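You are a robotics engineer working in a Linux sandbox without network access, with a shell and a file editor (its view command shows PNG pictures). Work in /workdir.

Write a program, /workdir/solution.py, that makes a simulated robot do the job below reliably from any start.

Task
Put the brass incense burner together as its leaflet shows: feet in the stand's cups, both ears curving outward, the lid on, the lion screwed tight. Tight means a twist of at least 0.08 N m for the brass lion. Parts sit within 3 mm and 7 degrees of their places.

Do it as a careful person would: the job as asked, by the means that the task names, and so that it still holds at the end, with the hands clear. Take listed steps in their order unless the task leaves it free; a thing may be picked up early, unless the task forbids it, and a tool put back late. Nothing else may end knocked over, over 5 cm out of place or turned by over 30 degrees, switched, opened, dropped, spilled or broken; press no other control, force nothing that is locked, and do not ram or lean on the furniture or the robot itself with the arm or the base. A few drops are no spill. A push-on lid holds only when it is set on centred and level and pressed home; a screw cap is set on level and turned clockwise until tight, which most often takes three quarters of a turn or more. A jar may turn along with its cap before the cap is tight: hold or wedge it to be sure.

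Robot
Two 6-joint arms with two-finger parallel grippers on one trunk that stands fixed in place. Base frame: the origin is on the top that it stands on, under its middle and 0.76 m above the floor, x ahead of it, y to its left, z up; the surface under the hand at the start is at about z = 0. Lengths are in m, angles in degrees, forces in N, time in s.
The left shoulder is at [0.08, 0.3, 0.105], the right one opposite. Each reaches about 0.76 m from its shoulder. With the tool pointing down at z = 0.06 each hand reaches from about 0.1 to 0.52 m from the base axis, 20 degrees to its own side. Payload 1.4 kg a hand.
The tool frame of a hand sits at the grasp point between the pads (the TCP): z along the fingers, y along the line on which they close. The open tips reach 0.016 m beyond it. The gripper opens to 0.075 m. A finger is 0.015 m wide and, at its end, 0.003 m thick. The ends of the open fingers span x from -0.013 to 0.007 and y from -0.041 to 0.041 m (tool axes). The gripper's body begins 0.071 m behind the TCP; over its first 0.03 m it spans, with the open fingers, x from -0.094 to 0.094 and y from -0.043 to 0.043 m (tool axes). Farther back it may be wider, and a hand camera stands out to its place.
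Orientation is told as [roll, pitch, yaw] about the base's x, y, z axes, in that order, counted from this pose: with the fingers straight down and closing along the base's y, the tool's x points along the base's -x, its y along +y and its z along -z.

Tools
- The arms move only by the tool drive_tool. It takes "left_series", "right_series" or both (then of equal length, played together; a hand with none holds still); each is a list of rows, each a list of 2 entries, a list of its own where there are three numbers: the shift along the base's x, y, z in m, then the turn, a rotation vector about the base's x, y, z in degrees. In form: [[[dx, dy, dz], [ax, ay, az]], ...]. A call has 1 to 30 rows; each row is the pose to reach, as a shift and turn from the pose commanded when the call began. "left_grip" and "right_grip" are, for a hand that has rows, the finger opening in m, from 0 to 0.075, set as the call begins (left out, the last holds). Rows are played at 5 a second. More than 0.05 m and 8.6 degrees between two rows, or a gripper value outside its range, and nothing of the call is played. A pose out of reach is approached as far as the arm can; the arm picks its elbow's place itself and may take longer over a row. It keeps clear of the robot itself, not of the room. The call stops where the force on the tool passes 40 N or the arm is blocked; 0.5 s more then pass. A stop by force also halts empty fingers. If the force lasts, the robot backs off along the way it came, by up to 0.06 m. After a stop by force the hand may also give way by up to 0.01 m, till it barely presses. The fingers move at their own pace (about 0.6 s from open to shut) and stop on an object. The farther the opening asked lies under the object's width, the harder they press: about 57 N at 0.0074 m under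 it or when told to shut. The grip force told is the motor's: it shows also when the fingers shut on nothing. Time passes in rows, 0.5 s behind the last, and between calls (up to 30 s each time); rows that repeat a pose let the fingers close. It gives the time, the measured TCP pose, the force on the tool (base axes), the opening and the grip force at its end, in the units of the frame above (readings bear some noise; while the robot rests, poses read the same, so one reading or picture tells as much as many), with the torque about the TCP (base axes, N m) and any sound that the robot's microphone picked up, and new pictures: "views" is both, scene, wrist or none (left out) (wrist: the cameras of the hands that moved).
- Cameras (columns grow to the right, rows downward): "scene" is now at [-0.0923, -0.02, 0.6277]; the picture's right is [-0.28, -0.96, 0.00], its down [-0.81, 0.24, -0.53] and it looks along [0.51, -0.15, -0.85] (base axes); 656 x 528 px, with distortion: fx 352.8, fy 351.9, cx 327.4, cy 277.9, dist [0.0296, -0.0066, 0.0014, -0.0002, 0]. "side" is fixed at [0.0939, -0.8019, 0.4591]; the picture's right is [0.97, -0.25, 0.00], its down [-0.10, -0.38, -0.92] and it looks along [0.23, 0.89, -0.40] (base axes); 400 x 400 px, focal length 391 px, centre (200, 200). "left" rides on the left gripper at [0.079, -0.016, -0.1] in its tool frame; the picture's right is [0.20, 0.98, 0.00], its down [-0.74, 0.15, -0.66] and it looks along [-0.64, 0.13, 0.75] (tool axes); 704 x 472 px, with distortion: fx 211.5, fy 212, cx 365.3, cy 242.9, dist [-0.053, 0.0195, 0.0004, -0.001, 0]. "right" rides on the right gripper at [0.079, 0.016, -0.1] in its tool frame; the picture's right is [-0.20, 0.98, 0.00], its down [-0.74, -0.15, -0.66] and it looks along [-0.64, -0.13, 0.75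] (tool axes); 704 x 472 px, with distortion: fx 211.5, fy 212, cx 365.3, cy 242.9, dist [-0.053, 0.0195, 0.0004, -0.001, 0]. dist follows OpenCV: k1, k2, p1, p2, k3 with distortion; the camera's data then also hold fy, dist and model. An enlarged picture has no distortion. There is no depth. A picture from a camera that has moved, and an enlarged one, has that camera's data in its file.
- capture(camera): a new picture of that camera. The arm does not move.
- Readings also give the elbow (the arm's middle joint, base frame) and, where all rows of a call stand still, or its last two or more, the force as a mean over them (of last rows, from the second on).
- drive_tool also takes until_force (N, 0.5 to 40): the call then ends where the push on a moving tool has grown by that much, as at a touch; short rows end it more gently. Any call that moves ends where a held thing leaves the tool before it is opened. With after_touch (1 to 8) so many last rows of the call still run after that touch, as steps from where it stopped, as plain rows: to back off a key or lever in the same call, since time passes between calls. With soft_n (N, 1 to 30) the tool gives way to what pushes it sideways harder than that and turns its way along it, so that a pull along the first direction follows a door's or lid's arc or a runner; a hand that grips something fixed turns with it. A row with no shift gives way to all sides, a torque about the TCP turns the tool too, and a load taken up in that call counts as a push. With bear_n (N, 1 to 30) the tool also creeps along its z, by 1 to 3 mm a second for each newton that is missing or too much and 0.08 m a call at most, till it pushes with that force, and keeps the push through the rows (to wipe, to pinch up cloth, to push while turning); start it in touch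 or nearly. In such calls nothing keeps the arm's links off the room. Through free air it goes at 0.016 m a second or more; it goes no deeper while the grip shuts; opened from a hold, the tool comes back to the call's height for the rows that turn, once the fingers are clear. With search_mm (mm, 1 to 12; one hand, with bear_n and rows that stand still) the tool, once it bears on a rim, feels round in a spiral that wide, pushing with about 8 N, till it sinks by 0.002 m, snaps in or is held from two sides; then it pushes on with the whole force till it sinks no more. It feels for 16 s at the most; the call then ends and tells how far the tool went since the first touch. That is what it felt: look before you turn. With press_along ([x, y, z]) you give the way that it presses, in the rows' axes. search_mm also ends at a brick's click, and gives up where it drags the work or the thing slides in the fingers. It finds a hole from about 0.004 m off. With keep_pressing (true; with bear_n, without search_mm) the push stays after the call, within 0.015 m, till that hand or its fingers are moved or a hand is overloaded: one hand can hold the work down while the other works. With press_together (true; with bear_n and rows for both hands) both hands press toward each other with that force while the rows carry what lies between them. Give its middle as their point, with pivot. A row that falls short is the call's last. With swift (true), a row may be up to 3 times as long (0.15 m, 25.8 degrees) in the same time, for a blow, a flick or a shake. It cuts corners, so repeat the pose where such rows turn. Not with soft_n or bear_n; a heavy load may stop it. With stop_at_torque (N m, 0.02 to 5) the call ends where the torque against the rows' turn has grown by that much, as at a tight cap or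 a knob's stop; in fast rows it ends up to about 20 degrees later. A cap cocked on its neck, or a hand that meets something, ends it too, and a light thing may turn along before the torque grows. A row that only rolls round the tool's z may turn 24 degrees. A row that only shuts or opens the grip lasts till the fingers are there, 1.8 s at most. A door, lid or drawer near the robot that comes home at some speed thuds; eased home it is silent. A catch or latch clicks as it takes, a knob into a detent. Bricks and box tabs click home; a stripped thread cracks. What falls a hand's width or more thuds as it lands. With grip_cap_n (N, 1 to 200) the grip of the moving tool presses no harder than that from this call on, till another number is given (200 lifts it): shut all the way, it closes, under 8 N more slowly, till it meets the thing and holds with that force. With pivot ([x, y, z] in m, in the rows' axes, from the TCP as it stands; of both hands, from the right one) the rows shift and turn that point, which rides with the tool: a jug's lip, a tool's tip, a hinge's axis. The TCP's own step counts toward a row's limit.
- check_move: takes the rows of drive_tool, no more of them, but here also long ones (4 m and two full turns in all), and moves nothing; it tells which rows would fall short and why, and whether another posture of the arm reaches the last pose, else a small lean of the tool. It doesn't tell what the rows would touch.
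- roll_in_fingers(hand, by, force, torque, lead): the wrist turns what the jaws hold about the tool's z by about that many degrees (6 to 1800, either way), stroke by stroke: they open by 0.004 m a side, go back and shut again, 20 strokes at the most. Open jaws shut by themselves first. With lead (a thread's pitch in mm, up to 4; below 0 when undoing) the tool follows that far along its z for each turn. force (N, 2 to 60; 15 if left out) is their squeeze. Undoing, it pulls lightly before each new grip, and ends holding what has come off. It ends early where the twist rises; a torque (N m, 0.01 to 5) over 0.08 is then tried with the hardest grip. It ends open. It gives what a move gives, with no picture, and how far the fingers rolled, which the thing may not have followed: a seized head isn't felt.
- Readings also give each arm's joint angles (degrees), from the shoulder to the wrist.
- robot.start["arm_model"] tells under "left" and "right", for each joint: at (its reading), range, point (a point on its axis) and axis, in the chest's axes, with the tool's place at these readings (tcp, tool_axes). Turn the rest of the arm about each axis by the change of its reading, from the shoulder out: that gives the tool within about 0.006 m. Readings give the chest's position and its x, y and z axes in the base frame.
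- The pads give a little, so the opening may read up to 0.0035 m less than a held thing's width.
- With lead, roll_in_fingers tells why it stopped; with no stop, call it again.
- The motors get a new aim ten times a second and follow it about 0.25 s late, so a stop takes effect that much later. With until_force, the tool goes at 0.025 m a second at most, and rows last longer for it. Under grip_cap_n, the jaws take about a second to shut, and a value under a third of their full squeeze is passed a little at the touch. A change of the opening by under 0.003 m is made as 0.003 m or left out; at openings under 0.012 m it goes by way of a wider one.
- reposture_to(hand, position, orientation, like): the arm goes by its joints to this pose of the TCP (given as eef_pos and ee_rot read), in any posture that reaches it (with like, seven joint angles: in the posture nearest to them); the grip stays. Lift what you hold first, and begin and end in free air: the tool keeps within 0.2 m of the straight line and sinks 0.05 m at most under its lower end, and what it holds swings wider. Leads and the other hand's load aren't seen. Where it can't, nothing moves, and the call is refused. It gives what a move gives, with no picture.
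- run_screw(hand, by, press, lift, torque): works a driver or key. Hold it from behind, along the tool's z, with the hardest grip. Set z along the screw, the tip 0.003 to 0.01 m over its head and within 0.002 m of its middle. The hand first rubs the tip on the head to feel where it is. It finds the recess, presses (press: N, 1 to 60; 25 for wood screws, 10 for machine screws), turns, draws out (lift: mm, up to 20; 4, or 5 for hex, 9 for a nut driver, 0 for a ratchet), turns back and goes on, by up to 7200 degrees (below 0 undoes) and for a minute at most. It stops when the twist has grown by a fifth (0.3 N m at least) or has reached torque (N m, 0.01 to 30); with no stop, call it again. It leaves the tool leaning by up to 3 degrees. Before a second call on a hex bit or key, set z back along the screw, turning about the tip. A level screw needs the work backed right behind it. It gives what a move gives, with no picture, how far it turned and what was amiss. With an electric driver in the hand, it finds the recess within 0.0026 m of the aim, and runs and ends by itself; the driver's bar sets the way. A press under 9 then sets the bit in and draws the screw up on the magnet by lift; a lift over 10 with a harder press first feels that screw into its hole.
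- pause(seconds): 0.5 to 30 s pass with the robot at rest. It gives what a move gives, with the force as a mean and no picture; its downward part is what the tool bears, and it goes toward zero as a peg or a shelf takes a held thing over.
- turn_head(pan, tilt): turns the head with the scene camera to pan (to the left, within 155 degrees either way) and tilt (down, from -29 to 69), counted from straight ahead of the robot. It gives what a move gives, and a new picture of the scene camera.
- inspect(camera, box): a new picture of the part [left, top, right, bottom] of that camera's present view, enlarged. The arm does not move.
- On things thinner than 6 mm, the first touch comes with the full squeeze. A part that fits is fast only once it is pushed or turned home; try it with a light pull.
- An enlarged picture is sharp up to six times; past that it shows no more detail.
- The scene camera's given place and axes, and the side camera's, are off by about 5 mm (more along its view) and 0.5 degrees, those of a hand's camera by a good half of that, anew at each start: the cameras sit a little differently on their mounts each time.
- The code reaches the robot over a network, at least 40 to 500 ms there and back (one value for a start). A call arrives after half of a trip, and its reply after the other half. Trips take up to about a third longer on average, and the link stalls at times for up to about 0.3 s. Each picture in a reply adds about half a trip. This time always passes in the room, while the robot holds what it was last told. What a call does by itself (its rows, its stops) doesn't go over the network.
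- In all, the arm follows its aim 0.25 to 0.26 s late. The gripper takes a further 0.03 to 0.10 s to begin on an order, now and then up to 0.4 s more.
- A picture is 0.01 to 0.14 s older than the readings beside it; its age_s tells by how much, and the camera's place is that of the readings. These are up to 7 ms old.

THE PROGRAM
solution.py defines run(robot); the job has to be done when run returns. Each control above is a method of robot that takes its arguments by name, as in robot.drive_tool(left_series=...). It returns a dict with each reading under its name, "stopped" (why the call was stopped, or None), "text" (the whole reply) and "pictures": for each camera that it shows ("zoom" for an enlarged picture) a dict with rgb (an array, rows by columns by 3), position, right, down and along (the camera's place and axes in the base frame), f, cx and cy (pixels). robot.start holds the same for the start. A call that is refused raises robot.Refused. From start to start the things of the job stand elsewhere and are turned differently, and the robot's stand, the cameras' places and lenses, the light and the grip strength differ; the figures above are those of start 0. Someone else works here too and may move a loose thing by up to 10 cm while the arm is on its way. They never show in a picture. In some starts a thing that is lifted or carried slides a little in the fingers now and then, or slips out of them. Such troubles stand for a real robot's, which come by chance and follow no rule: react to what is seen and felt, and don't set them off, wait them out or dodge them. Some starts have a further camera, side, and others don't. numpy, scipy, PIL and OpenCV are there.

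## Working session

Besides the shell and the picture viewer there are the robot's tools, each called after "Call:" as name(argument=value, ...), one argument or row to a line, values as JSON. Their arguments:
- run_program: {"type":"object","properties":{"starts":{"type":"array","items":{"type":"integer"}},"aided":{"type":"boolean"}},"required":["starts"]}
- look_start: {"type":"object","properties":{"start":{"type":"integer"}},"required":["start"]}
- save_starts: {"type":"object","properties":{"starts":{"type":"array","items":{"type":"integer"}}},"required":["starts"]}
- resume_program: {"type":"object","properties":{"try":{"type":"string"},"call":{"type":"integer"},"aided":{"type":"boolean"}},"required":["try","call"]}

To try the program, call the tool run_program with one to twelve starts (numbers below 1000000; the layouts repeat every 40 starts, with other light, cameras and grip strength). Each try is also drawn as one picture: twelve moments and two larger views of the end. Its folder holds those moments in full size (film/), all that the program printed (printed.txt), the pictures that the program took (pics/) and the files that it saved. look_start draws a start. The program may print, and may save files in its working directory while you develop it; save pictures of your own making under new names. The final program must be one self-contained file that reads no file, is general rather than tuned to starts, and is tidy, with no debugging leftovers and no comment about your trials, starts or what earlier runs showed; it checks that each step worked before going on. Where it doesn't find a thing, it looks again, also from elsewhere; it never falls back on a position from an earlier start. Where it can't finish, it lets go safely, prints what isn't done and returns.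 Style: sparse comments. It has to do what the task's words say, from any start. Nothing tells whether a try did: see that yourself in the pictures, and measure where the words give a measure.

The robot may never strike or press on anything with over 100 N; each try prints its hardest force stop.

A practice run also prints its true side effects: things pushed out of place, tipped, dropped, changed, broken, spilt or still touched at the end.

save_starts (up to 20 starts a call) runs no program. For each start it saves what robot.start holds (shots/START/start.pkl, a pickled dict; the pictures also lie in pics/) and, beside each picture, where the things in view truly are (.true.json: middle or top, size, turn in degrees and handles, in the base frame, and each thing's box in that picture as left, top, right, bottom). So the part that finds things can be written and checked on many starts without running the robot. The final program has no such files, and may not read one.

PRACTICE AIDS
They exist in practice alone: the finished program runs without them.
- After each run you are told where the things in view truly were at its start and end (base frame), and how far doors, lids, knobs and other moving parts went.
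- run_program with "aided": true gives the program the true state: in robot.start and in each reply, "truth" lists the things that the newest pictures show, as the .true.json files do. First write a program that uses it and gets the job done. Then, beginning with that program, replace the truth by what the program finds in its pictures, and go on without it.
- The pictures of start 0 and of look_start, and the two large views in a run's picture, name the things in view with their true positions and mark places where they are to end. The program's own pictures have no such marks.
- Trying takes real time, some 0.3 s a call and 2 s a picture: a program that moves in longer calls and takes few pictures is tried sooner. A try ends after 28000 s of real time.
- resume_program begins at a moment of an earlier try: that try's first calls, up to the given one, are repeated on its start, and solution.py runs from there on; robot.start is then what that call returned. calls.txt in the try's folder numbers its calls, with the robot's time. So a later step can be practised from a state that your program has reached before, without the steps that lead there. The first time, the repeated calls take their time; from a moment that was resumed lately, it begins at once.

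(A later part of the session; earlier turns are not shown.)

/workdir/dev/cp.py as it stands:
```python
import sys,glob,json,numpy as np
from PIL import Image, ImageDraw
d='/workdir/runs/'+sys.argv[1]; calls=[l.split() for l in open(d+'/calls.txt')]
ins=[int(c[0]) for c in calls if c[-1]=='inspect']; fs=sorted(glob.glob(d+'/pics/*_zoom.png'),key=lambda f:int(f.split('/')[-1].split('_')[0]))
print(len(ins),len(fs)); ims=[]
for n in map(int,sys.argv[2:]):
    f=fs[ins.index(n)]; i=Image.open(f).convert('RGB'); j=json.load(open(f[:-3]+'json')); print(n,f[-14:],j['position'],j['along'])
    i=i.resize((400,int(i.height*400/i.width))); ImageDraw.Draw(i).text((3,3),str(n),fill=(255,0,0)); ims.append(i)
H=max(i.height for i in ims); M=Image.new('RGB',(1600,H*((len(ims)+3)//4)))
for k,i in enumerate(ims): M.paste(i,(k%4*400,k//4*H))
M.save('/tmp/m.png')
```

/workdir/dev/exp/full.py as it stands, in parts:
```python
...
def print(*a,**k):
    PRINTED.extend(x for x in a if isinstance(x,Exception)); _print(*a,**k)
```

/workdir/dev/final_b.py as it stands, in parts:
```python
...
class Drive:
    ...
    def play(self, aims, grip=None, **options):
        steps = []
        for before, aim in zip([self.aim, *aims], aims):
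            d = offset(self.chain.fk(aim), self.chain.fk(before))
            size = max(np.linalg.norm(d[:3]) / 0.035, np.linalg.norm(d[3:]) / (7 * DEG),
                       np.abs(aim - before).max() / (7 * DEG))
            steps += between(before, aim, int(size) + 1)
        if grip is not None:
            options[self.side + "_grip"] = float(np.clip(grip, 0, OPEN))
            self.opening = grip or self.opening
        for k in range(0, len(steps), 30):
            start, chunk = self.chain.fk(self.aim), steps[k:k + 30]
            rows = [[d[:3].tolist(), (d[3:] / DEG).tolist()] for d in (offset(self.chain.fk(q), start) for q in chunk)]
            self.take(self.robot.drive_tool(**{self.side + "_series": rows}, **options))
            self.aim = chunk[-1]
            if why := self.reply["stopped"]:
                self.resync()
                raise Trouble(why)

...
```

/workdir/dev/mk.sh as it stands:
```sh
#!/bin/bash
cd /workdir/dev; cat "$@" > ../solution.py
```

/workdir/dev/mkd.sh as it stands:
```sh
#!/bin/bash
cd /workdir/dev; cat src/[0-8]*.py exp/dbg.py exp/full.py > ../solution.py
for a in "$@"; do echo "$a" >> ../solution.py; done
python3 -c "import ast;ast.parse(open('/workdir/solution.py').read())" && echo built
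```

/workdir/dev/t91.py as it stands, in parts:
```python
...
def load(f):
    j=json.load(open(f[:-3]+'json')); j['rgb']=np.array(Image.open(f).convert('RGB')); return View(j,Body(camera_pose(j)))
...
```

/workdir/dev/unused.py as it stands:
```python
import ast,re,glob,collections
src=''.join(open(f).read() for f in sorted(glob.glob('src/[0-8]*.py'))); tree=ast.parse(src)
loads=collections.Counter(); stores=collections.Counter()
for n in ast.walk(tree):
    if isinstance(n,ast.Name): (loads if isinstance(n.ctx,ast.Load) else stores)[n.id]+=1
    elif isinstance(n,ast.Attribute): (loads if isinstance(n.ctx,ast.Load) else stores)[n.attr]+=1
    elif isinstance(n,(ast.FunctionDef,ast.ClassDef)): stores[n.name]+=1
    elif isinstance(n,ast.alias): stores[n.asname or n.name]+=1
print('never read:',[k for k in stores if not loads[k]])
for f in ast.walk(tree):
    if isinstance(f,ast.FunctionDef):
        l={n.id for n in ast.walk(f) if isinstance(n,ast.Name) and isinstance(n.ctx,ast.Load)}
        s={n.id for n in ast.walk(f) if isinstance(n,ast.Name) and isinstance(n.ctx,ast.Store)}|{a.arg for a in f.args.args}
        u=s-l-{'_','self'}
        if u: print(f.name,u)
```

View /tmp/m.png

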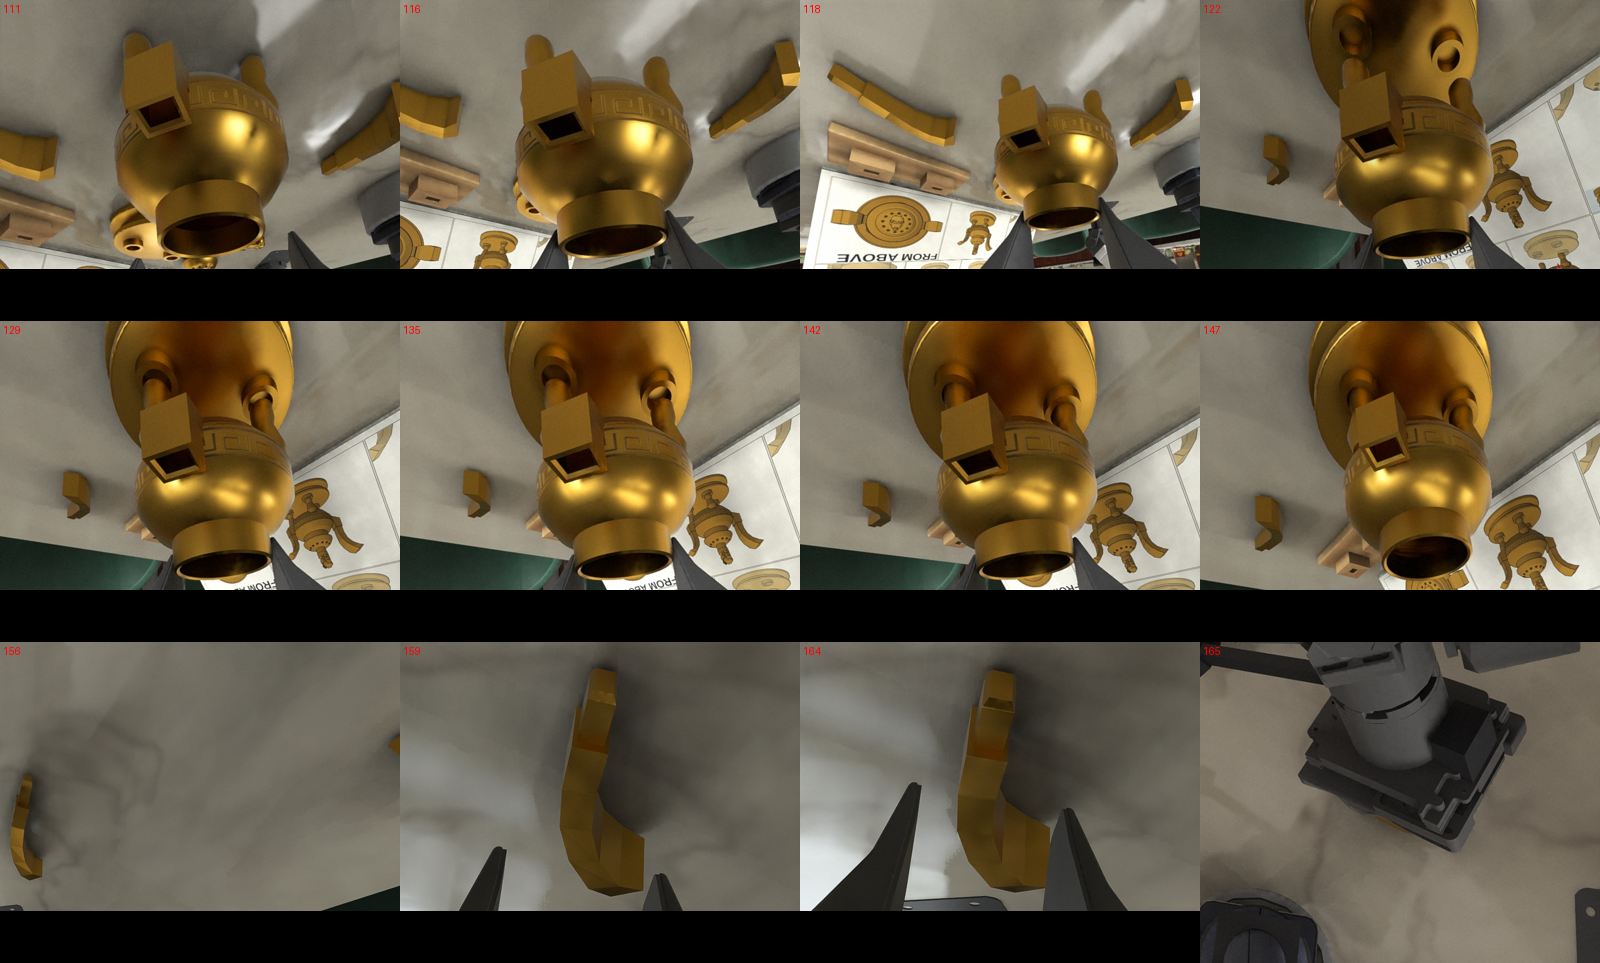

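```bash
cd /workdir/dev; python3 - <<'E'
import glob,json
d='/workdir/runs/054_start228'; calls=[l.split() for l in open(d+'/calls.txt')]
ins=[(int(c[0]),float(c[1])) for c in calls if c[-1]=='inspect']; fs=sorted(glob.glob(d+'/pics/*_zoom.json'),key=lambda f:int(f.split('/')[-1].split('_')[0]))
for (n,t),f in zip(ins,fs):
    if 360<t<1100:
        j=json.load(open(f)); p=j['position']
        print('%d@%.0f%s'%(n,t,'S' if p[2]>0.5 else 'W(%.0f,%.0f,%.0f)'%tuple(100*x for x in p)),end=' ')
E
```

```text
156@366W(18,6,21) 157@366S 159@369W(18,7,14) 160@369S 161@369W(18,7,14) 162@369S 164@373W(18,6,11) 165@373S 170@382W(18,5,12) 171@382S 173@389W(23,-1,18) 174@389S 176@393W(21,-22,29) 177@393S 179@396W(22,-20,28) 180@396S 188@415W(23,-18,26) 189@415S 192@424W(23,8,20) 193@424S 199@433W(23,8,18) 200@433S 209@453W(24,8,16) 210@453S 211@454W(24,8,16) 212@455W(24,8,16) 213@455S 219@466W(24,-9,22) 220@466S 222@471S 223@471S 224@471S 225@471S 227@479W(24,8,20) 228@479S 234@488W(24,8,18) 235@488S 238@492W(24,8,18) 239@492S 248@512W(24,8,16) 249@512S 250@513W(24,8,16) 251@514W(24,8,16) 252@514S 258@525W(25,-7,21) 259@525S 261@530S 262@530S 263@530S 264@531S 266@538W(24,8,20) 267@538S 273@548W(24,8,18) 274@548S 283@568W(24,8,16) 284@568S 285@568W(24,8,16) 286@570W(24,8,16) 287@570S 293@580W(25,-6,21) 294@581S 296@586S 297@586S 298@586S 299@586S 300@590W(14,-25,23) 301@590S 303@594W(13,-9,17) 304@595S 306@598W(13,-9,14) 307@598S 314@614S 315@614S 316@615S 317@615S 319@626W(17,-10,25) 320@626S 322@629W(17,-11,20) 323@629S 324@630W(17,-11,20) 325@630S 327@633W(17,-11,16) 328@634S 332@642W(17,-12,17) 333@642S 336@653W(25,6,18) 337@653S 343@662W(26,5,17) 344@662S 349@669W(25,5,17) 350@669S 355@676W(25,5,17) 356@676S 365@692W(26,5,14) 366@692S 370@699W(22,4,19) 371@699S 373@705S 374@705S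 375@705S 376@706S 379@717W(39,-33,25) 380@717S 382@721W(46,-16,18) 383@721S 384@722W(46,-16,18) 385@722S 387@725W(46,-16,14) 388@725S 394@736W(46,-16,15) 395@736S 399@752S 401@755W(26,-4,9) 402@755S 408@764W(26,-4,7) 409@764S 418@781W(26,-4,5) 419@781S 423@787W(28,-9,7) 424@788S 427@797S 428@797S 429@797S 430@797S 433@814W(14,9,17) 434@814S 436@817W(14,8,12) 437@817S 438@817W(14,8,12) 439@817S 441@821W(15,10,10) 442@821S 450@836W(15,11,9) 451@836S 453@844W(19,-1,23) 454@844S 460@853W(19,-1,20) 461@853S 464@857W(19,-1,20) 465@857S 471@867W(19,-1,18) 472@867S 476@874W(17,-3,24) 477@874S 479@881S 480@881S 481@881S 482@882S 484@888W(14,20,18) 485@888S 487@892W(4,16,9) 488@892S 489@893W(4,16,9) 490@893S 492@896W(5,16,6) 493@896S 497@904W(6,16,8) 498@905S 501@920W(34,10,34) 502@920S 508@930W(33,10,31) 509@930S 515@941W(33,10,30) 516@941S 520@948W(34,15,34) 521@948S 523@954S 524@954S 525@954S 526@954S 528@969W(19,-6,22) 529@969S 531@973W(20,-4,20) 532@973S 535@980W(16,4,18) 536@980S 538@985W(16,12,18) 539@986S 541@992W(18,1,17) 542@992S 550@1008W(17,12,18) 551@1008S 554@1018W(29,-6,17) 555@1018S 557@1023W(37,-4,18) 558@1023S 568@1047W(17,13,18) 569@1047S 571@1052W(17,3,18) 572@1052S 581@1070W(16,13,18) 582@1070S 585@1082W(37,-4,17) 586@1083S 
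```

```bash
cd /workdir/dev; python3 cp.py 054_start228 192 199 209 210 211 238 248 273 283 284 355 365 >/dev/null; awk '$2>420 && $2<470' ../runs/054_start228/calls.txt | sed 's/drive_tool/d/; s/inspect/I/; s/ s / /' | tr '\n' ';'
```

```text
190 422.8 d;191 423.6 d;192 423.8 I;193 423.9 I;194 426.4 d;195 428.1 d;196 429.7 d;197 431.3 d;198 432.9 d;199 433.0 I;200 433.2 I;201 435.4 d;202 437.6 d;203 439.6 d;204 442.0 d;205 444.6 d;206 447.2 d;207 450.1 d;208 452.9 d;209 453.0 I;210 453.2 I;211 453.9 I;212 454.7 I;213 454.9 I;214 456.6 d;215 457.6 d;216 459.0 d;217 462.1 d;218 465.6 d;219 465.7 I;220 465.9 I;
```

View /tmp/m.png

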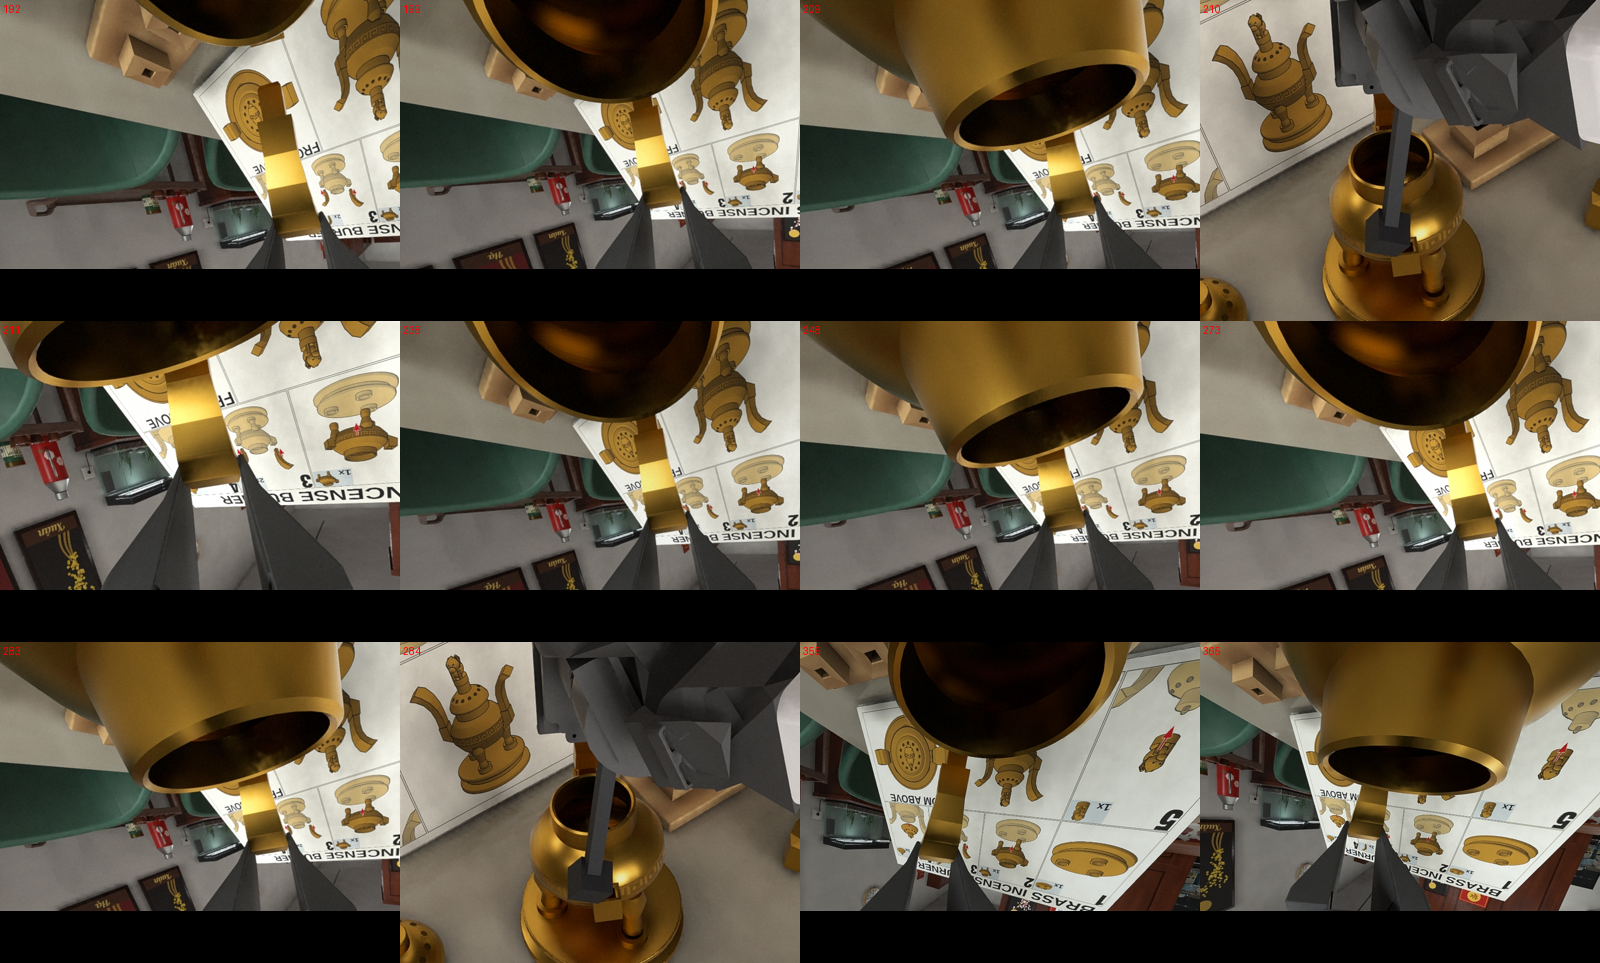

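```bash
cd /workdir/dev; ./mkd.sh ATTEMPTS=12; cat summ.py
```

```text
built
import sys,glob,re
for d in sorted(glob.glob('/workdir/runs/%s_start*'%sys.argv[1]),key=lambda s:(s.split('/')[-1][:3],int(s.split('start')[1]))):
    L=open(d+'/log.txt').read().splitlines(); out=[]
    print('==',d.split('/')[-1],L[-1][:90], 'strokes',sum('stroke' in l and 'TROUBLE' not in l for l in L),'enters',sum(' enter ' in l for l in L))
    print('   ',' '.join(l.split()[2][:4]+l.split()[3]+l.split()[4]+('P' if 'PASS' in l else 'D' if 'DOWN' in l else '') for l in L if ' MOVE ' in l))
    for l in L:
        if 'TROUBLE' in l: print('   ',re.sub(r'<g\b|<play|look<look','',l).replace('; the commanded pose is now the measured one','')[:170])
        elif ('NOTE' in l and 'out of reach' not in l and 'inspect' not in l) or 'CRASH' in l or 'search' in l or 'lower False' in l or re.search(r'sit \w+ False',l): print('   ',l[:120])
        elif 'FAIL' in l: print('   ',l.split('hand')[0])
        elif ' look ' in l and 'hold' in l:
            v=[float(x) for x in re.findall(r'-?\d+\.\d*',l.split('hold')[1].split(']')[0])]
            if sum(x*x for x in v[:3])>3**2 or sum(x*x for x in v[3:])>7**2: print('   ',' '.join(l.split()[:6]),l.split('hand')[0].split()[-1],'hold',v)
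```

Call:
run_program(
  starts=[354,394,434,474],
  aided=true,
)

```text
start 354: the program ran to its end; ended at 1158 s after 581 calls; force stops 0; side effects: none; picture: runs/056_start354/film.png
truly, at the start (base frame, m): burner stand middle [0.128, -0.074, 0.017], turned -40.0 degrees; burner bowl middle [0.337, -0.199, 0.052], turned -57.0 degrees; burner lid middle [0.235, 0.083, 0.025], turned -140.0 degrees; burner ear middle [0.415, -0.072, 0.053], turned 44.0 degrees; burner ear middle [0.463, -0.123, 0.053], turned 44.0 degrees; brass lion middle [0.313, -0.004, 0.01], turned -12.0 degrees; sweets box leaflet middle [0.567, 0.326, 0.133], turned 135.0 degrees; wooden ear block middle [0.428, -0.108, 0.014], turned -46.0 degrees; burner leaflet middle [0.682, 0.034, 0.134], turned 38.0 degrees; dining chair middle [0.455, -0.313, -0.342], turned -132.0 degrees
truly, at the end (base frame, m): burner stand middle [0.128, -0.074, 0.017], turned -40.0 degrees; burner bowl middle [0.129, -0.074, 0.078], turned 78.0 degrees; burner lid middle [0.128, -0.074, 0.148], turned 50.0 degrees; burner ear middle [0.143, -0.003, 0.128], turned 78.0 degrees; burner ear middle [0.114, -0.145, 0.128], turned -102.0 degrees; brass lion middle [0.13, -0.073, 0.189], turned -71.0 degrees; sweets box leaflet middle [0.567, 0.326, 0.133], turned 135.0 degrees; lotus seed dish middle [0.541, 0.562, 0.023], turned 145.0 degrees
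Trying again: stopped in row 4 (right hand): the held thing left the tool; the commanded pose is now the measured one
The burner is assembled.

start 394: the program ran to its end; ended at 1247 s after 573 calls; force stops 0; side effects: none; picture: runs/056_start394/film.png
truly, at the start (base frame, m): burner stand middle [0.128, -0.074, 0.017], turned -40.0 degrees; burner bowl middle [0.337, -0.199, 0.052], turned -57.0 degrees; burner lid middle [0.235, 0.083, 0.025], turned -140.0 degrees; burner ear middle [0.415, -0.072, 0.053], turned 44.0 degrees; burner ear middle [0.463, -0.123, 0.053], turned 44.0 degrees; brass lion middle [0.313, -0.004, 0.01], turned -12.0 degrees; sweets box leaflet middle [0.567, 0.326, 0.133], turned 135.0 degrees; wooden ear block middle [0.428, -0.108, 0.014], turned -46.0 degrees; burner leaflet middle [0.682, 0.034, 0.134], turned 38.0 degrees; lotus seed dish middle [0.541, 0.562, 0.023], turned 145.0 degrees; dining chair middle [0.455, -0.313, -0.342], turned -132.0 degrees
truly, at the end (base frame, m): burner stand middle [0.128, -0.074, 0.017], turned -40.0 degrees; burner bowl middle [0.129, -0.074, 0.078], turned 79.0 degrees; burner lid middle [0.128, -0.074, 0.148], turned 58.0 degrees; burner ear middle [0.143, -0.003, 0.128], turned 79.0 degrees; burner ear middle [0.115, -0.145, 0.128], turned -101.0 degrees; brass lion middle [0.13, -0.073, 0.189], turned -73.0 degrees; lotus seed dish middle [0.541, 0.562, 0.023], turned 145.0 degrees; sweets box leaflet middle [0.567, 0.326, 0.133], turned 135.0 degrees
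Trying again: stopped in row 1 (right hand): the held thing left the tool; the commanded pose is now the measured one
Trying again: stopped in row 1 (right hand): the held thing left the tool; the commanded pose is now the measured one
The burner is assembled.

start 434: the program ran to its end; ended at 1337 s after 648 calls; force stops 0; side effects: none; picture: runs/056_start434/film.png
truly, at the start (base frame, m): burner stand middle [0.128, -0.074, 0.017], turned -40.0 degrees; burner bowl middle [0.337, -0.199, 0.052], turned -57.0 degrees; burner lid middle [0.235, 0.083, 0.025], turned -140.0 degrees; burner ear middle [0.415, -0.072, 0.053], turned 44.0 degrees; burner ear middle [0.463, -0.123, 0.053], turned 44.0 degrees; brass lion middle [0.313, -0.004, 0.01], turned -12.0 degrees; sweets box leaflet middle [0.567, 0.326, 0.133], turned 135.0 degrees; wooden ear block middle [0.428, -0.108, 0.014], turned -46.0 degrees; burner leaflet middle [0.682, 0.034, 0.134], turned 38.0 degrees; dining chair middle [0.455, -0.313, -0.342], turned -132.0 degrees
truly, at the end (base frame, m): burner stand middle [0.128, -0.074, 0.017], turned -40.0 degrees; burner bowl middle [0.129, -0.075, 0.078], turned 80.0 degrees; burner lid middle [0.128, -0.075, 0.148], turned -1.0 degrees; burner ear middle [0.141, -0.003, 0.128], turned 80.0 degrees; burner ear middle [0.115, -0.146, 0.128], turned -100.0 degrees; brass lion middle [0.13, -0.074, 0.189], turned -70.0 degrees; lotus seed dish middle [0.541, 0.562, 0.023], turned 145.0 degrees; sweets box leaflet middle [0.567, 0.326, 0.133], turned 135.0 degrees
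Trying again: the bowl is not where it was expected
The burner is assembled.

start 474: the program ran to its end; ended at 1097 s after 598 calls; force stops 0; side effects: none; picture: runs/056_start474/film.png
truly, at the start (base frame, m): burner stand middle [0.128, -0.074, 0.017], turned -40.0 degrees; burner bowl middle [0.337, -0.199, 0.052], turned -57.0 degrees; burner lid middle [0.235, 0.083, 0.025], turned -140.0 degrees; burner ear middle [0.415, -0.072, 0.053], turned 44.0 degrees; burner ear middle [0.463, -0.123, 0.053], turned 44.0 degrees; brass lion middle [0.313, -0.004, 0.01], turned -12.0 degrees; sweets box leaflet middle [0.567, 0.326, 0.133], turned 135.0 degrees; wooden ear block middle [0.428, -0.108, 0.014], turned -46.0 degrees; burner leaflet middle [0.682, 0.034, 0.134], turned 38.0 degrees; lotus seed dish middle [0.541, 0.562, 0.023], turned 145.0 degrees; dining chair middle [0.455, -0.313, -0.342], turned -132.0 degrees
truly, at the end (base frame, m): burner stand middle [0.128, -0.074, 0.017], turned -40.0 degrees; burner bowl middle [0.129, -0.074, 0.078], turned 78.0 degrees; burner lid middle [0.128, -0.074, 0.148], turned -122.0 degrees; burner ear middle [0.143, -0.003, 0.128], turned 78.0 degrees; burner ear middle [0.114, -0.145, 0.128], turned -102.0 degrees; brass lion middle [0.126, -0.075, 0.189], turned 110.0 degrees; lotus seed dish middle [0.541, 0.562, 0.023], turned 145.0 degrees; sweets box leaflet middle [0.567, 0.326, 0.133], turned 135.0 degrees
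Trying again: stopped in row 11 (left hand): the held thing left the tool; the commanded pose is now the measured one
The burner is assembled.
```

```bash
cd /workdir/dev; cp final_b.py ../solution.py; python3 summ.py 056 | cut -c1-260; grep -h -c leant ../runs/056_*/log.txt
```

```text
== 056_start354 1156 END calls 581 cpu 187 [] strokes 15 enters 2
    bowl0.8r bowl0.7r ear6.5rD ear7.0rD ear1.5l ear0.0l ear0.1r ear0.2r lid0.1l lid0.1l lion4.0l lion4.2l
     425   lower False [-0.6  1.3 15.5  0.2 -0.2  0.5]
     822 TROUBLE stopped in row 4 (right hand): the held thing left the tool @ play<follow<swing<stroke
== 056_start394 1245 END calls 573 cpu 203 [] strokes 15 enters 3
    bowl0.6r bowl0.5r ear6.6rD ear7.2rD ear0.1l ear0.0l ear0.4r ear0.1r lid0.1l lid0.1l lion4.0l lion3.5l
     930 TROUBLE stopped in row 1 (right hand): the held thing left the tool @ play<set_grip<stroke
    1105 TROUBLE stopped in row 1 (right hand): the held thing left the tool @ play<set_grip<stroke
== 056_start434 1336 END calls 648 cpu 231 [] strokes 18 enters 6
    bowl0.6r bowl1.6r bowl1.0r ear6.3rD ear6.3rD ear0.1l ear0.0l ear0.2r ear0.1r lid0.1l lid0.1l lion4.0l lion3.5l
     103 TROUBLE the bowl is not where it was expected @ <approach<pick<advance
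     103  look 6 r FAIL x2 bowl:0.15/0.13 
== 056_start474 1096 END calls 598 cpu 175 [] strokes 17 enters 1
    bowl0.6r bowl0.5r ear6.4rD ear6.3rD ear0.1l ear1.1l ear0.5l ear0.1r ear0.1r lid0.1l lid0.1l lion4.0l lion3.4l
     270 TROUBLE stopped in row 11 (left hand): the held thing left the tool @ play<follow<slide<pick
0
0
0
0
```

```bash
cd /workdir/dev; grep -c leant ../runs/051_start194/log.txt; ./mk.sh src/[0-8]*.py; python3 unused.py; awk 'length>120' ../solution.py | wc -l; python3 -c "import ast;ast.parse(open('/workdir/solution.py').read())"; grep -n -i -E "[^_]open\(|pickle|truth|debug|trial|start [0-9]|earlier|RESUME" ../solution.py; grep -n '#' ../solution.py | grep -v -- '-----' | cut -c1-150; cp ../solution.py final_c.py; diff final_b.py final_c.py | grep -c '^[<>]'
```

```text
10
never read: ['_']
0
343:# Which of its own directions points down when a part rests on the table, the usual ways first.
357:# Sections of a finger: z, the x of its sloping edge, and the y of its inner and outer face.
653:# The edges that a leaflet's easel shows from behind: top, foot, sides and struts.
694:    grain = -slope ** 2 / (np.abs(slope) ** 2 + 0.02)  # the way that edges run, as a doubled angle
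931:# Balls along the links, each as a blend of the skeleton's points.
1648:# A grip's fields hold one grip or a whole stack of them.
1650:# A move ends on a seat, or in the other hand with the grip taken, or else on the table.
1653:# How far the fingers may point up a part's own axis: as a rule, and at the most.
1784:# One part's turn: the seats that it may take, where they lie, and the things that are in the way by then.
1855:        radii[-1] += 0.015  # each camera needs a free view
2066:# How deep each part goes into its seat, its weight, the grip on it, and the height of the end that goes in first.
2256:# How far off the lion's length the fingers may shut. Past the first angle they nudge its snout, so only clockwise.
2259:# Squeeze and downward push. Under the firm push the lid turns along only at about twice the twist asked for.
78
```

Call:
run_program(
  starts=[514,212,213,215,216,217,218,220,221,222,223,224],
)

```text
start 514: the program ran to its end; ended at 1244 s after 664 calls; force stops 0; side effects: none; picture: runs/057_start514/film.png
truly, at the start (base frame, m): burner stand middle [0.128, -0.074, 0.017], turned -40.0 degrees; burner bowl middle [0.337, -0.199, 0.052], turned -57.0 degrees; burner lid middle [0.235, 0.083, 0.025], turned -140.0 degrees; burner ear middle [0.415, -0.072, 0.053], turned 44.0 degrees; burner ear middle [0.463, -0.123, 0.053], turned 44.0 degrees; brass lion middle [0.313, -0.004, 0.01], turned -12.0 degrees; sweets box leaflet middle [0.567, 0.326, 0.133], turned 135.0 degrees; wooden ear block middle [0.428, -0.108, 0.014], turned -46.0 degrees; burner leaflet middle [0.682, 0.034, 0.134], turned 38.0 degrees; dining chair middle [0.455, -0.313, -0.342], turned -132.0 degrees
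truly, at the end (base frame, m): burner stand middle [0.128, -0.074, 0.017], turned -40.0 degrees; burner bowl middle [0.128, -0.074, 0.078], turned 79.0 degrees; burner lid middle [0.127, -0.074, 0.148], turned 101.0 degrees; burner ear middle [0.141, -0.003, 0.128], turned 79.0 degrees; burner ear middle [0.114, -0.145, 0.128], turned -101.0 degrees; brass lion middle [0.125, -0.074, 0.189], turned 89.0 degrees; lotus seed dish middle [0.541, 0.562, 0.023], turned 145.0 degrees; sweets box leaflet middle [0.567, 0.326, 0.133], turned 135.0 degrees
Trying again: stopped in row 5 (right hand): the held thing left the tool; the commanded pose is now the measured one
Trying again: stopped in row 10 (right hand): the held thing left the tool; the commanded pose is now the measured one
Trying again: stopped in row 7 (left hand): the held thing left the tool; the commanded pose is now the measured one
Trying again: stopped in row 6 (left hand): the held thing left the tool; the commanded pose is now the measured one
The burner is assembled.

start 212: the program ran to its end; ended at 1216 s after 540 calls; force stops 0; side effects: none; picture: runs/057_start212/film.png
truly, at the start (base frame, m): burner stand middle [0.297, 0.071, 0.017], turned -45.0 degrees; burner bowl middle [0.385, -0.076, 0.052], turned -57.0 degrees; burner lid middle [0.226, 0.229, 0.025], turned -53.0 degrees; burner ear middle [0.25, -0.022, 0.012], turned -137.0 degrees; burner ear middle [0.499, -0.007, 0.053], turned 40.0 degrees; brass lion middle [0.149, 0.134, 0.01], turned 165.0 degrees; burner leaflet middle [0.487, 0.218, 0.133], turned -45.0 degrees; wooden ear block middle [0.465, 0.01, 0.014], turned -50.0 degrees; sweets box leaflet middle [0.602, 0.432, 0.133],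 turned 135.0 degrees; dining chair middle [0.491, -0.207, -0.342], turned -132.0 degrees
truly, at the end (base frame, m): burner stand middle [0.297, 0.071, 0.017], turned -45.0 degrees; burner bowl middle [0.298, 0.071, 0.078], turned 74.0 degrees; burner lid middle [0.298, 0.071, 0.148], turned 179.0 degrees; burner ear middle [0.278, 0.001, 0.128], turned -106.0 degrees; burner ear middle [0.317, 0.14, 0.128], turned 74.0 degrees; brass lion middle [0.296, 0.07, 0.189], turned 94.0 degrees; burner leaflet middle [0.487, 0.218, 0.133], turned -45.0 degrees
The burner is assembled.

start 213: the program ran to its end; ended at 1263 s after 568 calls; force stops 0; side effects: none; picture: runs/057_start213/film.png
truly, at the start (base frame, m): burner stand middle [0.332, 0.035, 0.017], turned -45.0 degrees; burner bowl middle [0.349, -0.182, 0.052], turned -41.0 degrees; burner lid middle [0.281, 0.168, 0.025], turned -105.0 degrees; burner ear middle [0.236, -0.012, 0.012], turned -89.0 degrees; burner ear middle [0.487, -0.096, 0.053], turned 59.0 degrees; brass lion middle [0.2, 0.077, 0.01], turned -97.0 degrees; burner leaflet middle [0.522, 0.183, 0.133], turned -45.0 degrees; wooden ear block middle [0.449, -0.092, 0.014], turned -31.0 degrees; sweets box leaflet middle [0.637, 0.397, 0.133], turned 135.0 degrees; dining chair middle [0.526, -0.242, -0.342], turned -132.0 degrees
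truly, at the end (base frame, m): burner stand middle [0.333, 0.035, 0.017], turned -45.0 degrees; burner bowl middle [0.333, 0.036, 0.078], turned 74.0 degrees; burner lid middle [0.332, 0.036, 0.148], turned -180.0 degrees; burner ear middle [0.313, -0.034, 0.128], turned -106.0 degrees; burner ear middle [0.352, 0.106, 0.128], turned 74.0 degrees; brass lion middle [0.33, 0.036, 0.189], turned 94.0 degrees
The burner is assembled.

start 215: the program ran to its end; ended at 1037 s after 534 calls; force stops 0; side effects: none; picture: runs/057_start215/film.png
truly, at the start (base frame, m): burner stand middle [0.319, -0.034, 0.017], turned -46.0 degrees; burner bowl middle [0.399, -0.251, 0.052], turned -54.0 degrees; burner lid middle [0.249, 0.082, 0.025], turned 155.0 degrees; burner ear middle [0.475, -0.137, 0.053], turned 40.0 degrees; burner ear middle [0.52, -0.191, 0.053], turned 40.0 degrees; brass lion middle [0.201, 0.003, 0.01], turned -30.0 degrees; wooden ear block middle [0.486, -0.173, 0.014], turned -50.0 degrees; lotus seed dish middle [0.576, 0.527, 0.023], turned 145.0 degrees; burner leaflet middle [0.487, 0.077, 0.133], turned -45.0 degrees; sweets box leaflet middle [0.602, 0.291, 0.133], turned 135.0 degrees; dining chair middle [0.491, -0.348, -0.342], turned -132.0 degrees; dining chair middle [0.267, 0.568, -0.342], turned 45.0 degrees; sweets box lid middle [0.601, 0.707, 0.041], turned 135.0 degrees
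truly, at the end (base frame, m): burner stand middle [0.319, -0.034, 0.017], turned -46.0 degrees; burner bowl middle [0.319, -0.034, 0.078], turned 73.0 degrees; burner lid middle [0.318, -0.033, 0.148], turned 17.0 degrees; burner ear middle [0.298, -0.103, 0.128], turned -107.0 degrees; burner ear middle [0.34, 0.036, 0.128], turned 73.0 degrees; brass lion middle [0.317, -0.032, 0.189], turned 52.0 degrees; fish sauce bottle cap middle [-0.156, -0.198, 0.264], turned 155.0 degrees
The burner is assembled.

start 216: the program ran to its end; ended at 1047 s after 568 calls; force stops 0; side effects: none; picture: runs/057_start216/film.png
truly, at the start (base frame, m): burner stand middle [0.332, 0.035, 0.017], turned -45.0 degrees; burner bowl middle [0.34, -0.181, 0.052], turned -38.0 degrees; burner lid middle [0.308, 0.181, 0.025], turned -42.0 degrees; burner ear middle [0.225, -0.011, 0.012], turned -17.0 degrees; burner ear middle [0.514, -0.103, 0.053], turned 65.0 degrees; brass lion middle [0.18, 0.058, 0.01], turned 100.0 degrees; burner leaflet middle [0.524, 0.184, 0.133], turned -45.0 degrees; wooden ear block middle [0.476, -0.102, 0.014], turned -25.0 degrees; sweets box leaflet middle [0.637, 0.397, 0.133], turned 135.0 degrees; dining chair middle [0.526, -0.242, -0.342], turned -132.0 degrees
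truly, at the end (base frame, m): burner stand middle [0.332, 0.035, 0.017], turned -45.0 degrees; burner bowl middle [0.333, 0.036, 0.078], turned 75.0 degrees; burner lid middle [0.333, 0.037, 0.148], turned -159.0 degrees; burner ear middle [0.314, -0.034, 0.128], turned -105.0 degrees; burner ear middle [0.351, 0.106, 0.128], turned 75.0 degrees; brass lion middle [0.331, 0.036, 0.189], turned 94.0 degrees
The burner is assembled.

start 217: the program ran to its end; ended at 1155 s after 559 calls; force stops 0; side effects: none; picture: runs/057_start217/film.png
truly, at the start (base frame, m): burner stand middle [0.332, 0.035, 0.017], turned -45.0 degrees; burner bowl middle [0.312, -0.179, 0.052], turned -64.0 degrees; burner lid middle [0.23, 0.147, 0.025], turned 93.0 degrees; burner ear middle [0.508, -0.021, 0.053], turned 39.0 degrees; burner ear middle [0.552, -0.075, 0.053], turned 39.0 degrees; brass lion middle [0.187, 0.03, 0.01], turned 100.0 degrees; burner leaflet middle [0.525, 0.186, 0.133], turned -46.0 degrees; wooden ear block middle [0.518, -0.057, 0.014], turned -51.0 degrees; sweets box leaflet middle [0.637, 0.397, 0.133], turned 135.0 degrees; dining chair middle [0.526, -0.242, -0.342], turned -132.0 degrees
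truly, at the end (base frame, m): burner stand middle [0.332, 0.035, 0.017], turned -45.0 degrees; burner bowl middle [0.332, 0.035, 0.078], turned 74.0 degrees; burner lid middle [0.333, 0.035, 0.148], turned -55.0 degrees; burner ear middle [0.312, -0.034, 0.128], turned -106.0 degrees; burner ear middle [0.352, 0.105, 0.128], turned 74.0 degrees; brass lion middle [0.331, 0.035, 0.189], turned 92.0 degrees
The burner is assembled.

start 218: the program ran to its end; ended at 1138 s after 550 calls; force stops 0; side effects: none; picture: runs/057_start218/film.png
truly, at the start (base frame, m): burner stand middle [0.332, -0.035, 0.017], turned -45.0 degrees; burner bowl middle [0.439, -0.228, 0.052], turned -48.0 degrees; burner lid middle [0.297, 0.116, 0.025], turned -58.0 degrees; burner ear middle [0.253, 0.043, 0.02], turned 119.0 degrees; burner ear middle [0.522, -0.14, 0.053], turned 40.0 degrees; brass lion middle [0.134, -0.07, 0.01], turned -106.0 degrees; wooden ear block middle [0.488, -0.123, 0.014], turned -50.0 degrees; burner leaflet middle [0.522, 0.112, 0.133], turned -45.0 degrees; sweets box leaflet middle [0.637, 0.326, 0.133], turned 135.0 degrees; dining chair middle [0.526, -0.313, -0.342], turned -132.0 degrees
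truly, at the end (base frame, m): burner stand middle [0.332, -0.035, 0.017], turned -45.0 degrees; burner bowl middle [0.332, -0.036, 0.078], turned 75.0 degrees; burner lid middle [0.331, -0.036, 0.148], turned -177.0 degrees; burner ear middle [0.313, -0.106, 0.128], turned -105.0 degrees; burner ear middle [0.351, 0.034, 0.128], turned 75.0 degrees; brass lion middle [0.33, -0.035, 0.189], turned 48.0 degrees; fish sauce bottle cap middle [-0.12, -0.163, 0.264], turned 155.0 degrees; fish sauce bottle middle [-0.12, -0.163, 0.134], turned 155.0 degrees
Trying again: the bowl is not where it was expected
The burner is assembled.

start 220: the program ran to its end; ended at 1312 s after 584 calls; force stops 0; side effects: none; picture: runs/057_start220/film.png
truly, at the start (base frame, m): burner stand middle [0.332, -0.035, 0.017], turned -45.0 degrees; burner bowl middle [0.342, -0.258, 0.052], turned -35.0 degrees; burner lid middle [0.296, 0.126, 0.025], turned -54.0 degrees; burner ear middle [0.207, 0.102, 0.012], turned -11.0 degrees; burner ear middle [0.389, 0.042, 0.012], turned 51.0 degrees; brass lion middle [0.185, -0.098, 0.01], turned -135.0 degrees; wooden ear block middle [0.499, -0.103, 0.014], turned -45.0 degrees; burner leaflet middle [0.522, 0.112, 0.133], turned -45.0 degrees; sweets box leaflet middle [0.637, 0.326, 0.133], turned 135.0 degrees; lotus seed dish middle [0.612, 0.562, 0.023], turned 145.0 degrees; dining chair middle [0.526, -0.313, -0.342], turned -132.0 degrees
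truly, at the end (base frame, m): burner stand middle [0.261, -0.022, 0.017], turned -46.0 degrees; burner bowl middle [0.262, -0.022, 0.078], turned 73.0 degrees; burner lid middle [0.261, -0.021, 0.148], turned -173.0 degrees; burner ear middle [0.24, -0.091, 0.128], turned -107.0 degrees; burner ear middle [0.282, 0.047, 0.128], turned 73.0 degrees; brass lion middle [0.26, -0.02, 0.189], turned 33.0 degrees; fish sauce bottle cap middle [-0.12, -0.163, 0.264], turned 155.0 degrees; fish sauce bottle middle [-0.12, -0.163, 0.134], turned 155.0 degrees
Trying again: the stand has been moved
The burner is assembled.

start 221: the program ran to its end; ended at 1105 s after 556 calls; force stops 0; side effects: none; picture: runs/057_start221/film.png
truly, at the start (base frame, m): burner stand middle [0.297, 0.071, 0.017], turned -45.0 degrees; burner bowl middle [0.357, -0.134, 0.052], turned -39.0 degrees; burner lid middle [0.244, 0.225, 0.025], turned -35.0 degrees; burner ear middle [0.18, 0.14, 0.012], turned -83.0 degrees; burner ear middle [0.528, -0.042, 0.053], turned 46.0 degrees; brass lion middle [0.15, 0.021, 0.01], turned -176.0 degrees; burner leaflet middle [0.487, 0.218, 0.133], turned -45.0 degrees; wooden ear block middle [0.492, -0.029, 0.014], turned -44.0 degrees; sweets box leaflet middle [0.602, 0.432, 0.133], turned 135.0 degrees; dining chair middle [0.491, -0.207, -0.342], turned -132.0 degrees
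truly, at the end (base frame, m): burner stand middle [0.297, 0.071, 0.017], turned -45.0 degrees; burner bowl middle [0.297, 0.071, 0.078], turned 74.0 degrees; burner lid middle [0.298, 0.07, 0.148], turned 177.0 degrees; burner ear middle [0.277, 0.001, 0.128], turned -106.0 degrees; burner ear middle [0.317, 0.141, 0.128], turned 74.0 degrees; brass lion middle [0.298, 0.069, 0.189], turned -177.0 degrees; burner leaflet middle [0.487, 0.218, 0.133], turned -45.0 degrees
Trying again: stopped in row 6 (right hand): the held thing left the tool; the commanded pose is now the measured one
The burner is assembled.

start 222: the program ran to its end; ended at 1156 s after 530 calls; force stops 0; side effects: none; picture: runs/057_start222/film.png
truly, at the start (base frame, m): burner stand middle [0.332, -0.035, 0.017], turned -45.0 degrees; burner bowl middle [0.301, -0.239, 0.052], turned -49.0 degrees; burner lid middle [0.228, 0.027, 0.025], turned -130.0 degrees; burner ear middle [0.434, 0.001, 0.02], turned 63.0 degrees; burner ear middle [0.517, -0.142, 0.053], turned 20.0 degrees; brass lion middle [0.12, -0.034, 0.01], turned -119.0 degrees; wooden ear block middle [0.491, -0.114, 0.014], turned -70.0 degrees; burner leaflet middle [0.522, 0.112, 0.133], turned -45.0 degrees; sweets box leaflet middle [0.637, 0.326, 0.133], turned 135.0 degrees; dining chair middle [0.526, -0.313, -0.342], turned -132.0 degrees
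truly, at the end (base frame, m): burner stand middle [0.332, -0.035, 0.017], turned -45.0 degrees; burner bowl middle [0.332, -0.035, 0.078], turned 74.0 degrees; burner lid middle [0.332, -0.034, 0.148], turned 77.0 degrees; burner ear middle [0.313, -0.105, 0.128], turned -106.0 degrees; burner ear middle [0.351, 0.035, 0.128], turned 74.0 degrees; brass lion middle [0.33, -0.033, 0.189], turned 48.0 degrees; fish sauce bottle cap middle [-0.12, -0.163, 0.264], turned 155.0 degrees; fish sauce bottle middle [-0.12, -0.163, 0.134], turned 155.0 degrees
The burner is assembled.

start 223: the program ran to its end; ended at 1495 s after 807 calls; force stops 0; side effects: burner block tipped; picture: runs/057_start223/film.png
truly, at the start (base frame, m): burner stand middle [0.216, 0.079, 0.017], turned 140.0 degrees; burner bowl middle [0.382, -0.088, 0.052], turned -42.0 degrees; burner lid middle [0.262, 0.221, 0.025], turned -85.0 degrees; burner ear middle [0.47, 0.033, 0.053], turned 34.0 degrees; burner ear middle [0.509, -0.025, 0.053], turned 34.0 degrees; brass lion middle [0.289, 0.003, 0.023], turned -35.0 degrees; burner leaflet middle [0.487, 0.218, 0.133], turned -45.0 degrees; wooden ear block middle [0.477, -0.004, 0.014], turned -56.0 degrees; sweets box leaflet middle [0.602, 0.432, 0.133], turned 135.0 degrees; dining chair middle [0.491, -0.207, -0.342], turned -132.0 degrees
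truly, at the end (base frame, m): burner stand middle [0.216, 0.079, 0.017], turned 140.0 degrees; burner bowl middle [0.215, 0.08, 0.078], turned -100.0 degrees; burner lid middle [0.262, 0.221, 0.025], turned -85.0 degrees; burner ear middle [0.173, -0.12, 0.02], turned -152.0 degrees; burner ear middle [0.206, -0.18, 0.02], turned -150.0 degrees; brass lion middle [0.281, -0.172, 0.023], turned 0.0 degrees; wooden ear block middle [0.155, -0.169, 0.035], turned -61.0 degrees; burner leaflet middle [0.487, 0.218, 0.133], turned -45.0 degrees
Trying again: the bowl is not where it was expected
Trying again: the block has been moved
Trying again: the ear has been moved
Trying again: the bowl is not where it was expected
Trying again: the bowl is not where it was expected
Trying again: the ear is not to be found
Trying again: the ear is not where it was expected
Trying again: the ear is not where it was expected
Trying again: the ear is not where it was expected
Trying again: the ear is not where it was expected
Trying again: the ear is not where it was expected
Trying again: the ear is not where it was expected
Trying again: the ear is not where it was expected
Trying again: the ear is not where it was expected
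Trying again: the ear is not where it was expected
Trying again: the ear is not where it was expected
Trying again: the ear is not where it was expected
Trying again: the ear is not where it was expected
Trying again: the ear is not where it was expected
Trying again: the ear is not where it was expected
Not done: the ear is not in its place; the ear is not in its place; the lid is not in its place; the lion is not in its place; the lion is not screwed tight

start 224: the program ran to its end; ended at 1058 s after 547 calls; force stops 0; side effects: none; picture: runs/057_start224/film.png
truly, at the start (base frame, m): burner stand middle [0.199, 0.052, 0.017], turned -139.0 degrees; burner bowl middle [0.38, -0.153, 0.052], turned -76.0 degrees; burner lid middle [0.273, 0.199, 0.025], turned -60.0 degrees; burner ear middle [0.457, 0.023, 0.053], turned 32.0 degrees; burner ear middle [0.33, 0.039, 0.012], turned 112.0 degrees; brass lion middle [0.111, -0.077, 0.01], turned -117.0 degrees; burner leaflet middle [0.522, 0.183, 0.133], turned -45.0 degrees; wooden ear block middle [0.463, -0.015, 0.014], turned -58.0 degrees; sweets box leaflet middle [0.637, 0.397, 0.133], turned 135.0 degrees; dining chair middle [0.526, -0.242, -0.342], turned -132.0 degrees
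truly, at the end (base frame, m): burner stand middle [0.199, 0.052, 0.017], turned -139.0 degrees; burner bowl middle [0.199, 0.052, 0.078], turned 100.0 degrees; burner lid middle [0.199, 0.052, 0.148], turned -139.0 degrees; burner ear middle [0.186, 0.124, 0.128], turned 100.0 degrees; burner ear middle [0.212, -0.019, 0.128], turned -80.0 degrees; brass lion middle [0.201, 0.051, 0.189], turned -108.0 degrees
The burner is assembled.
```

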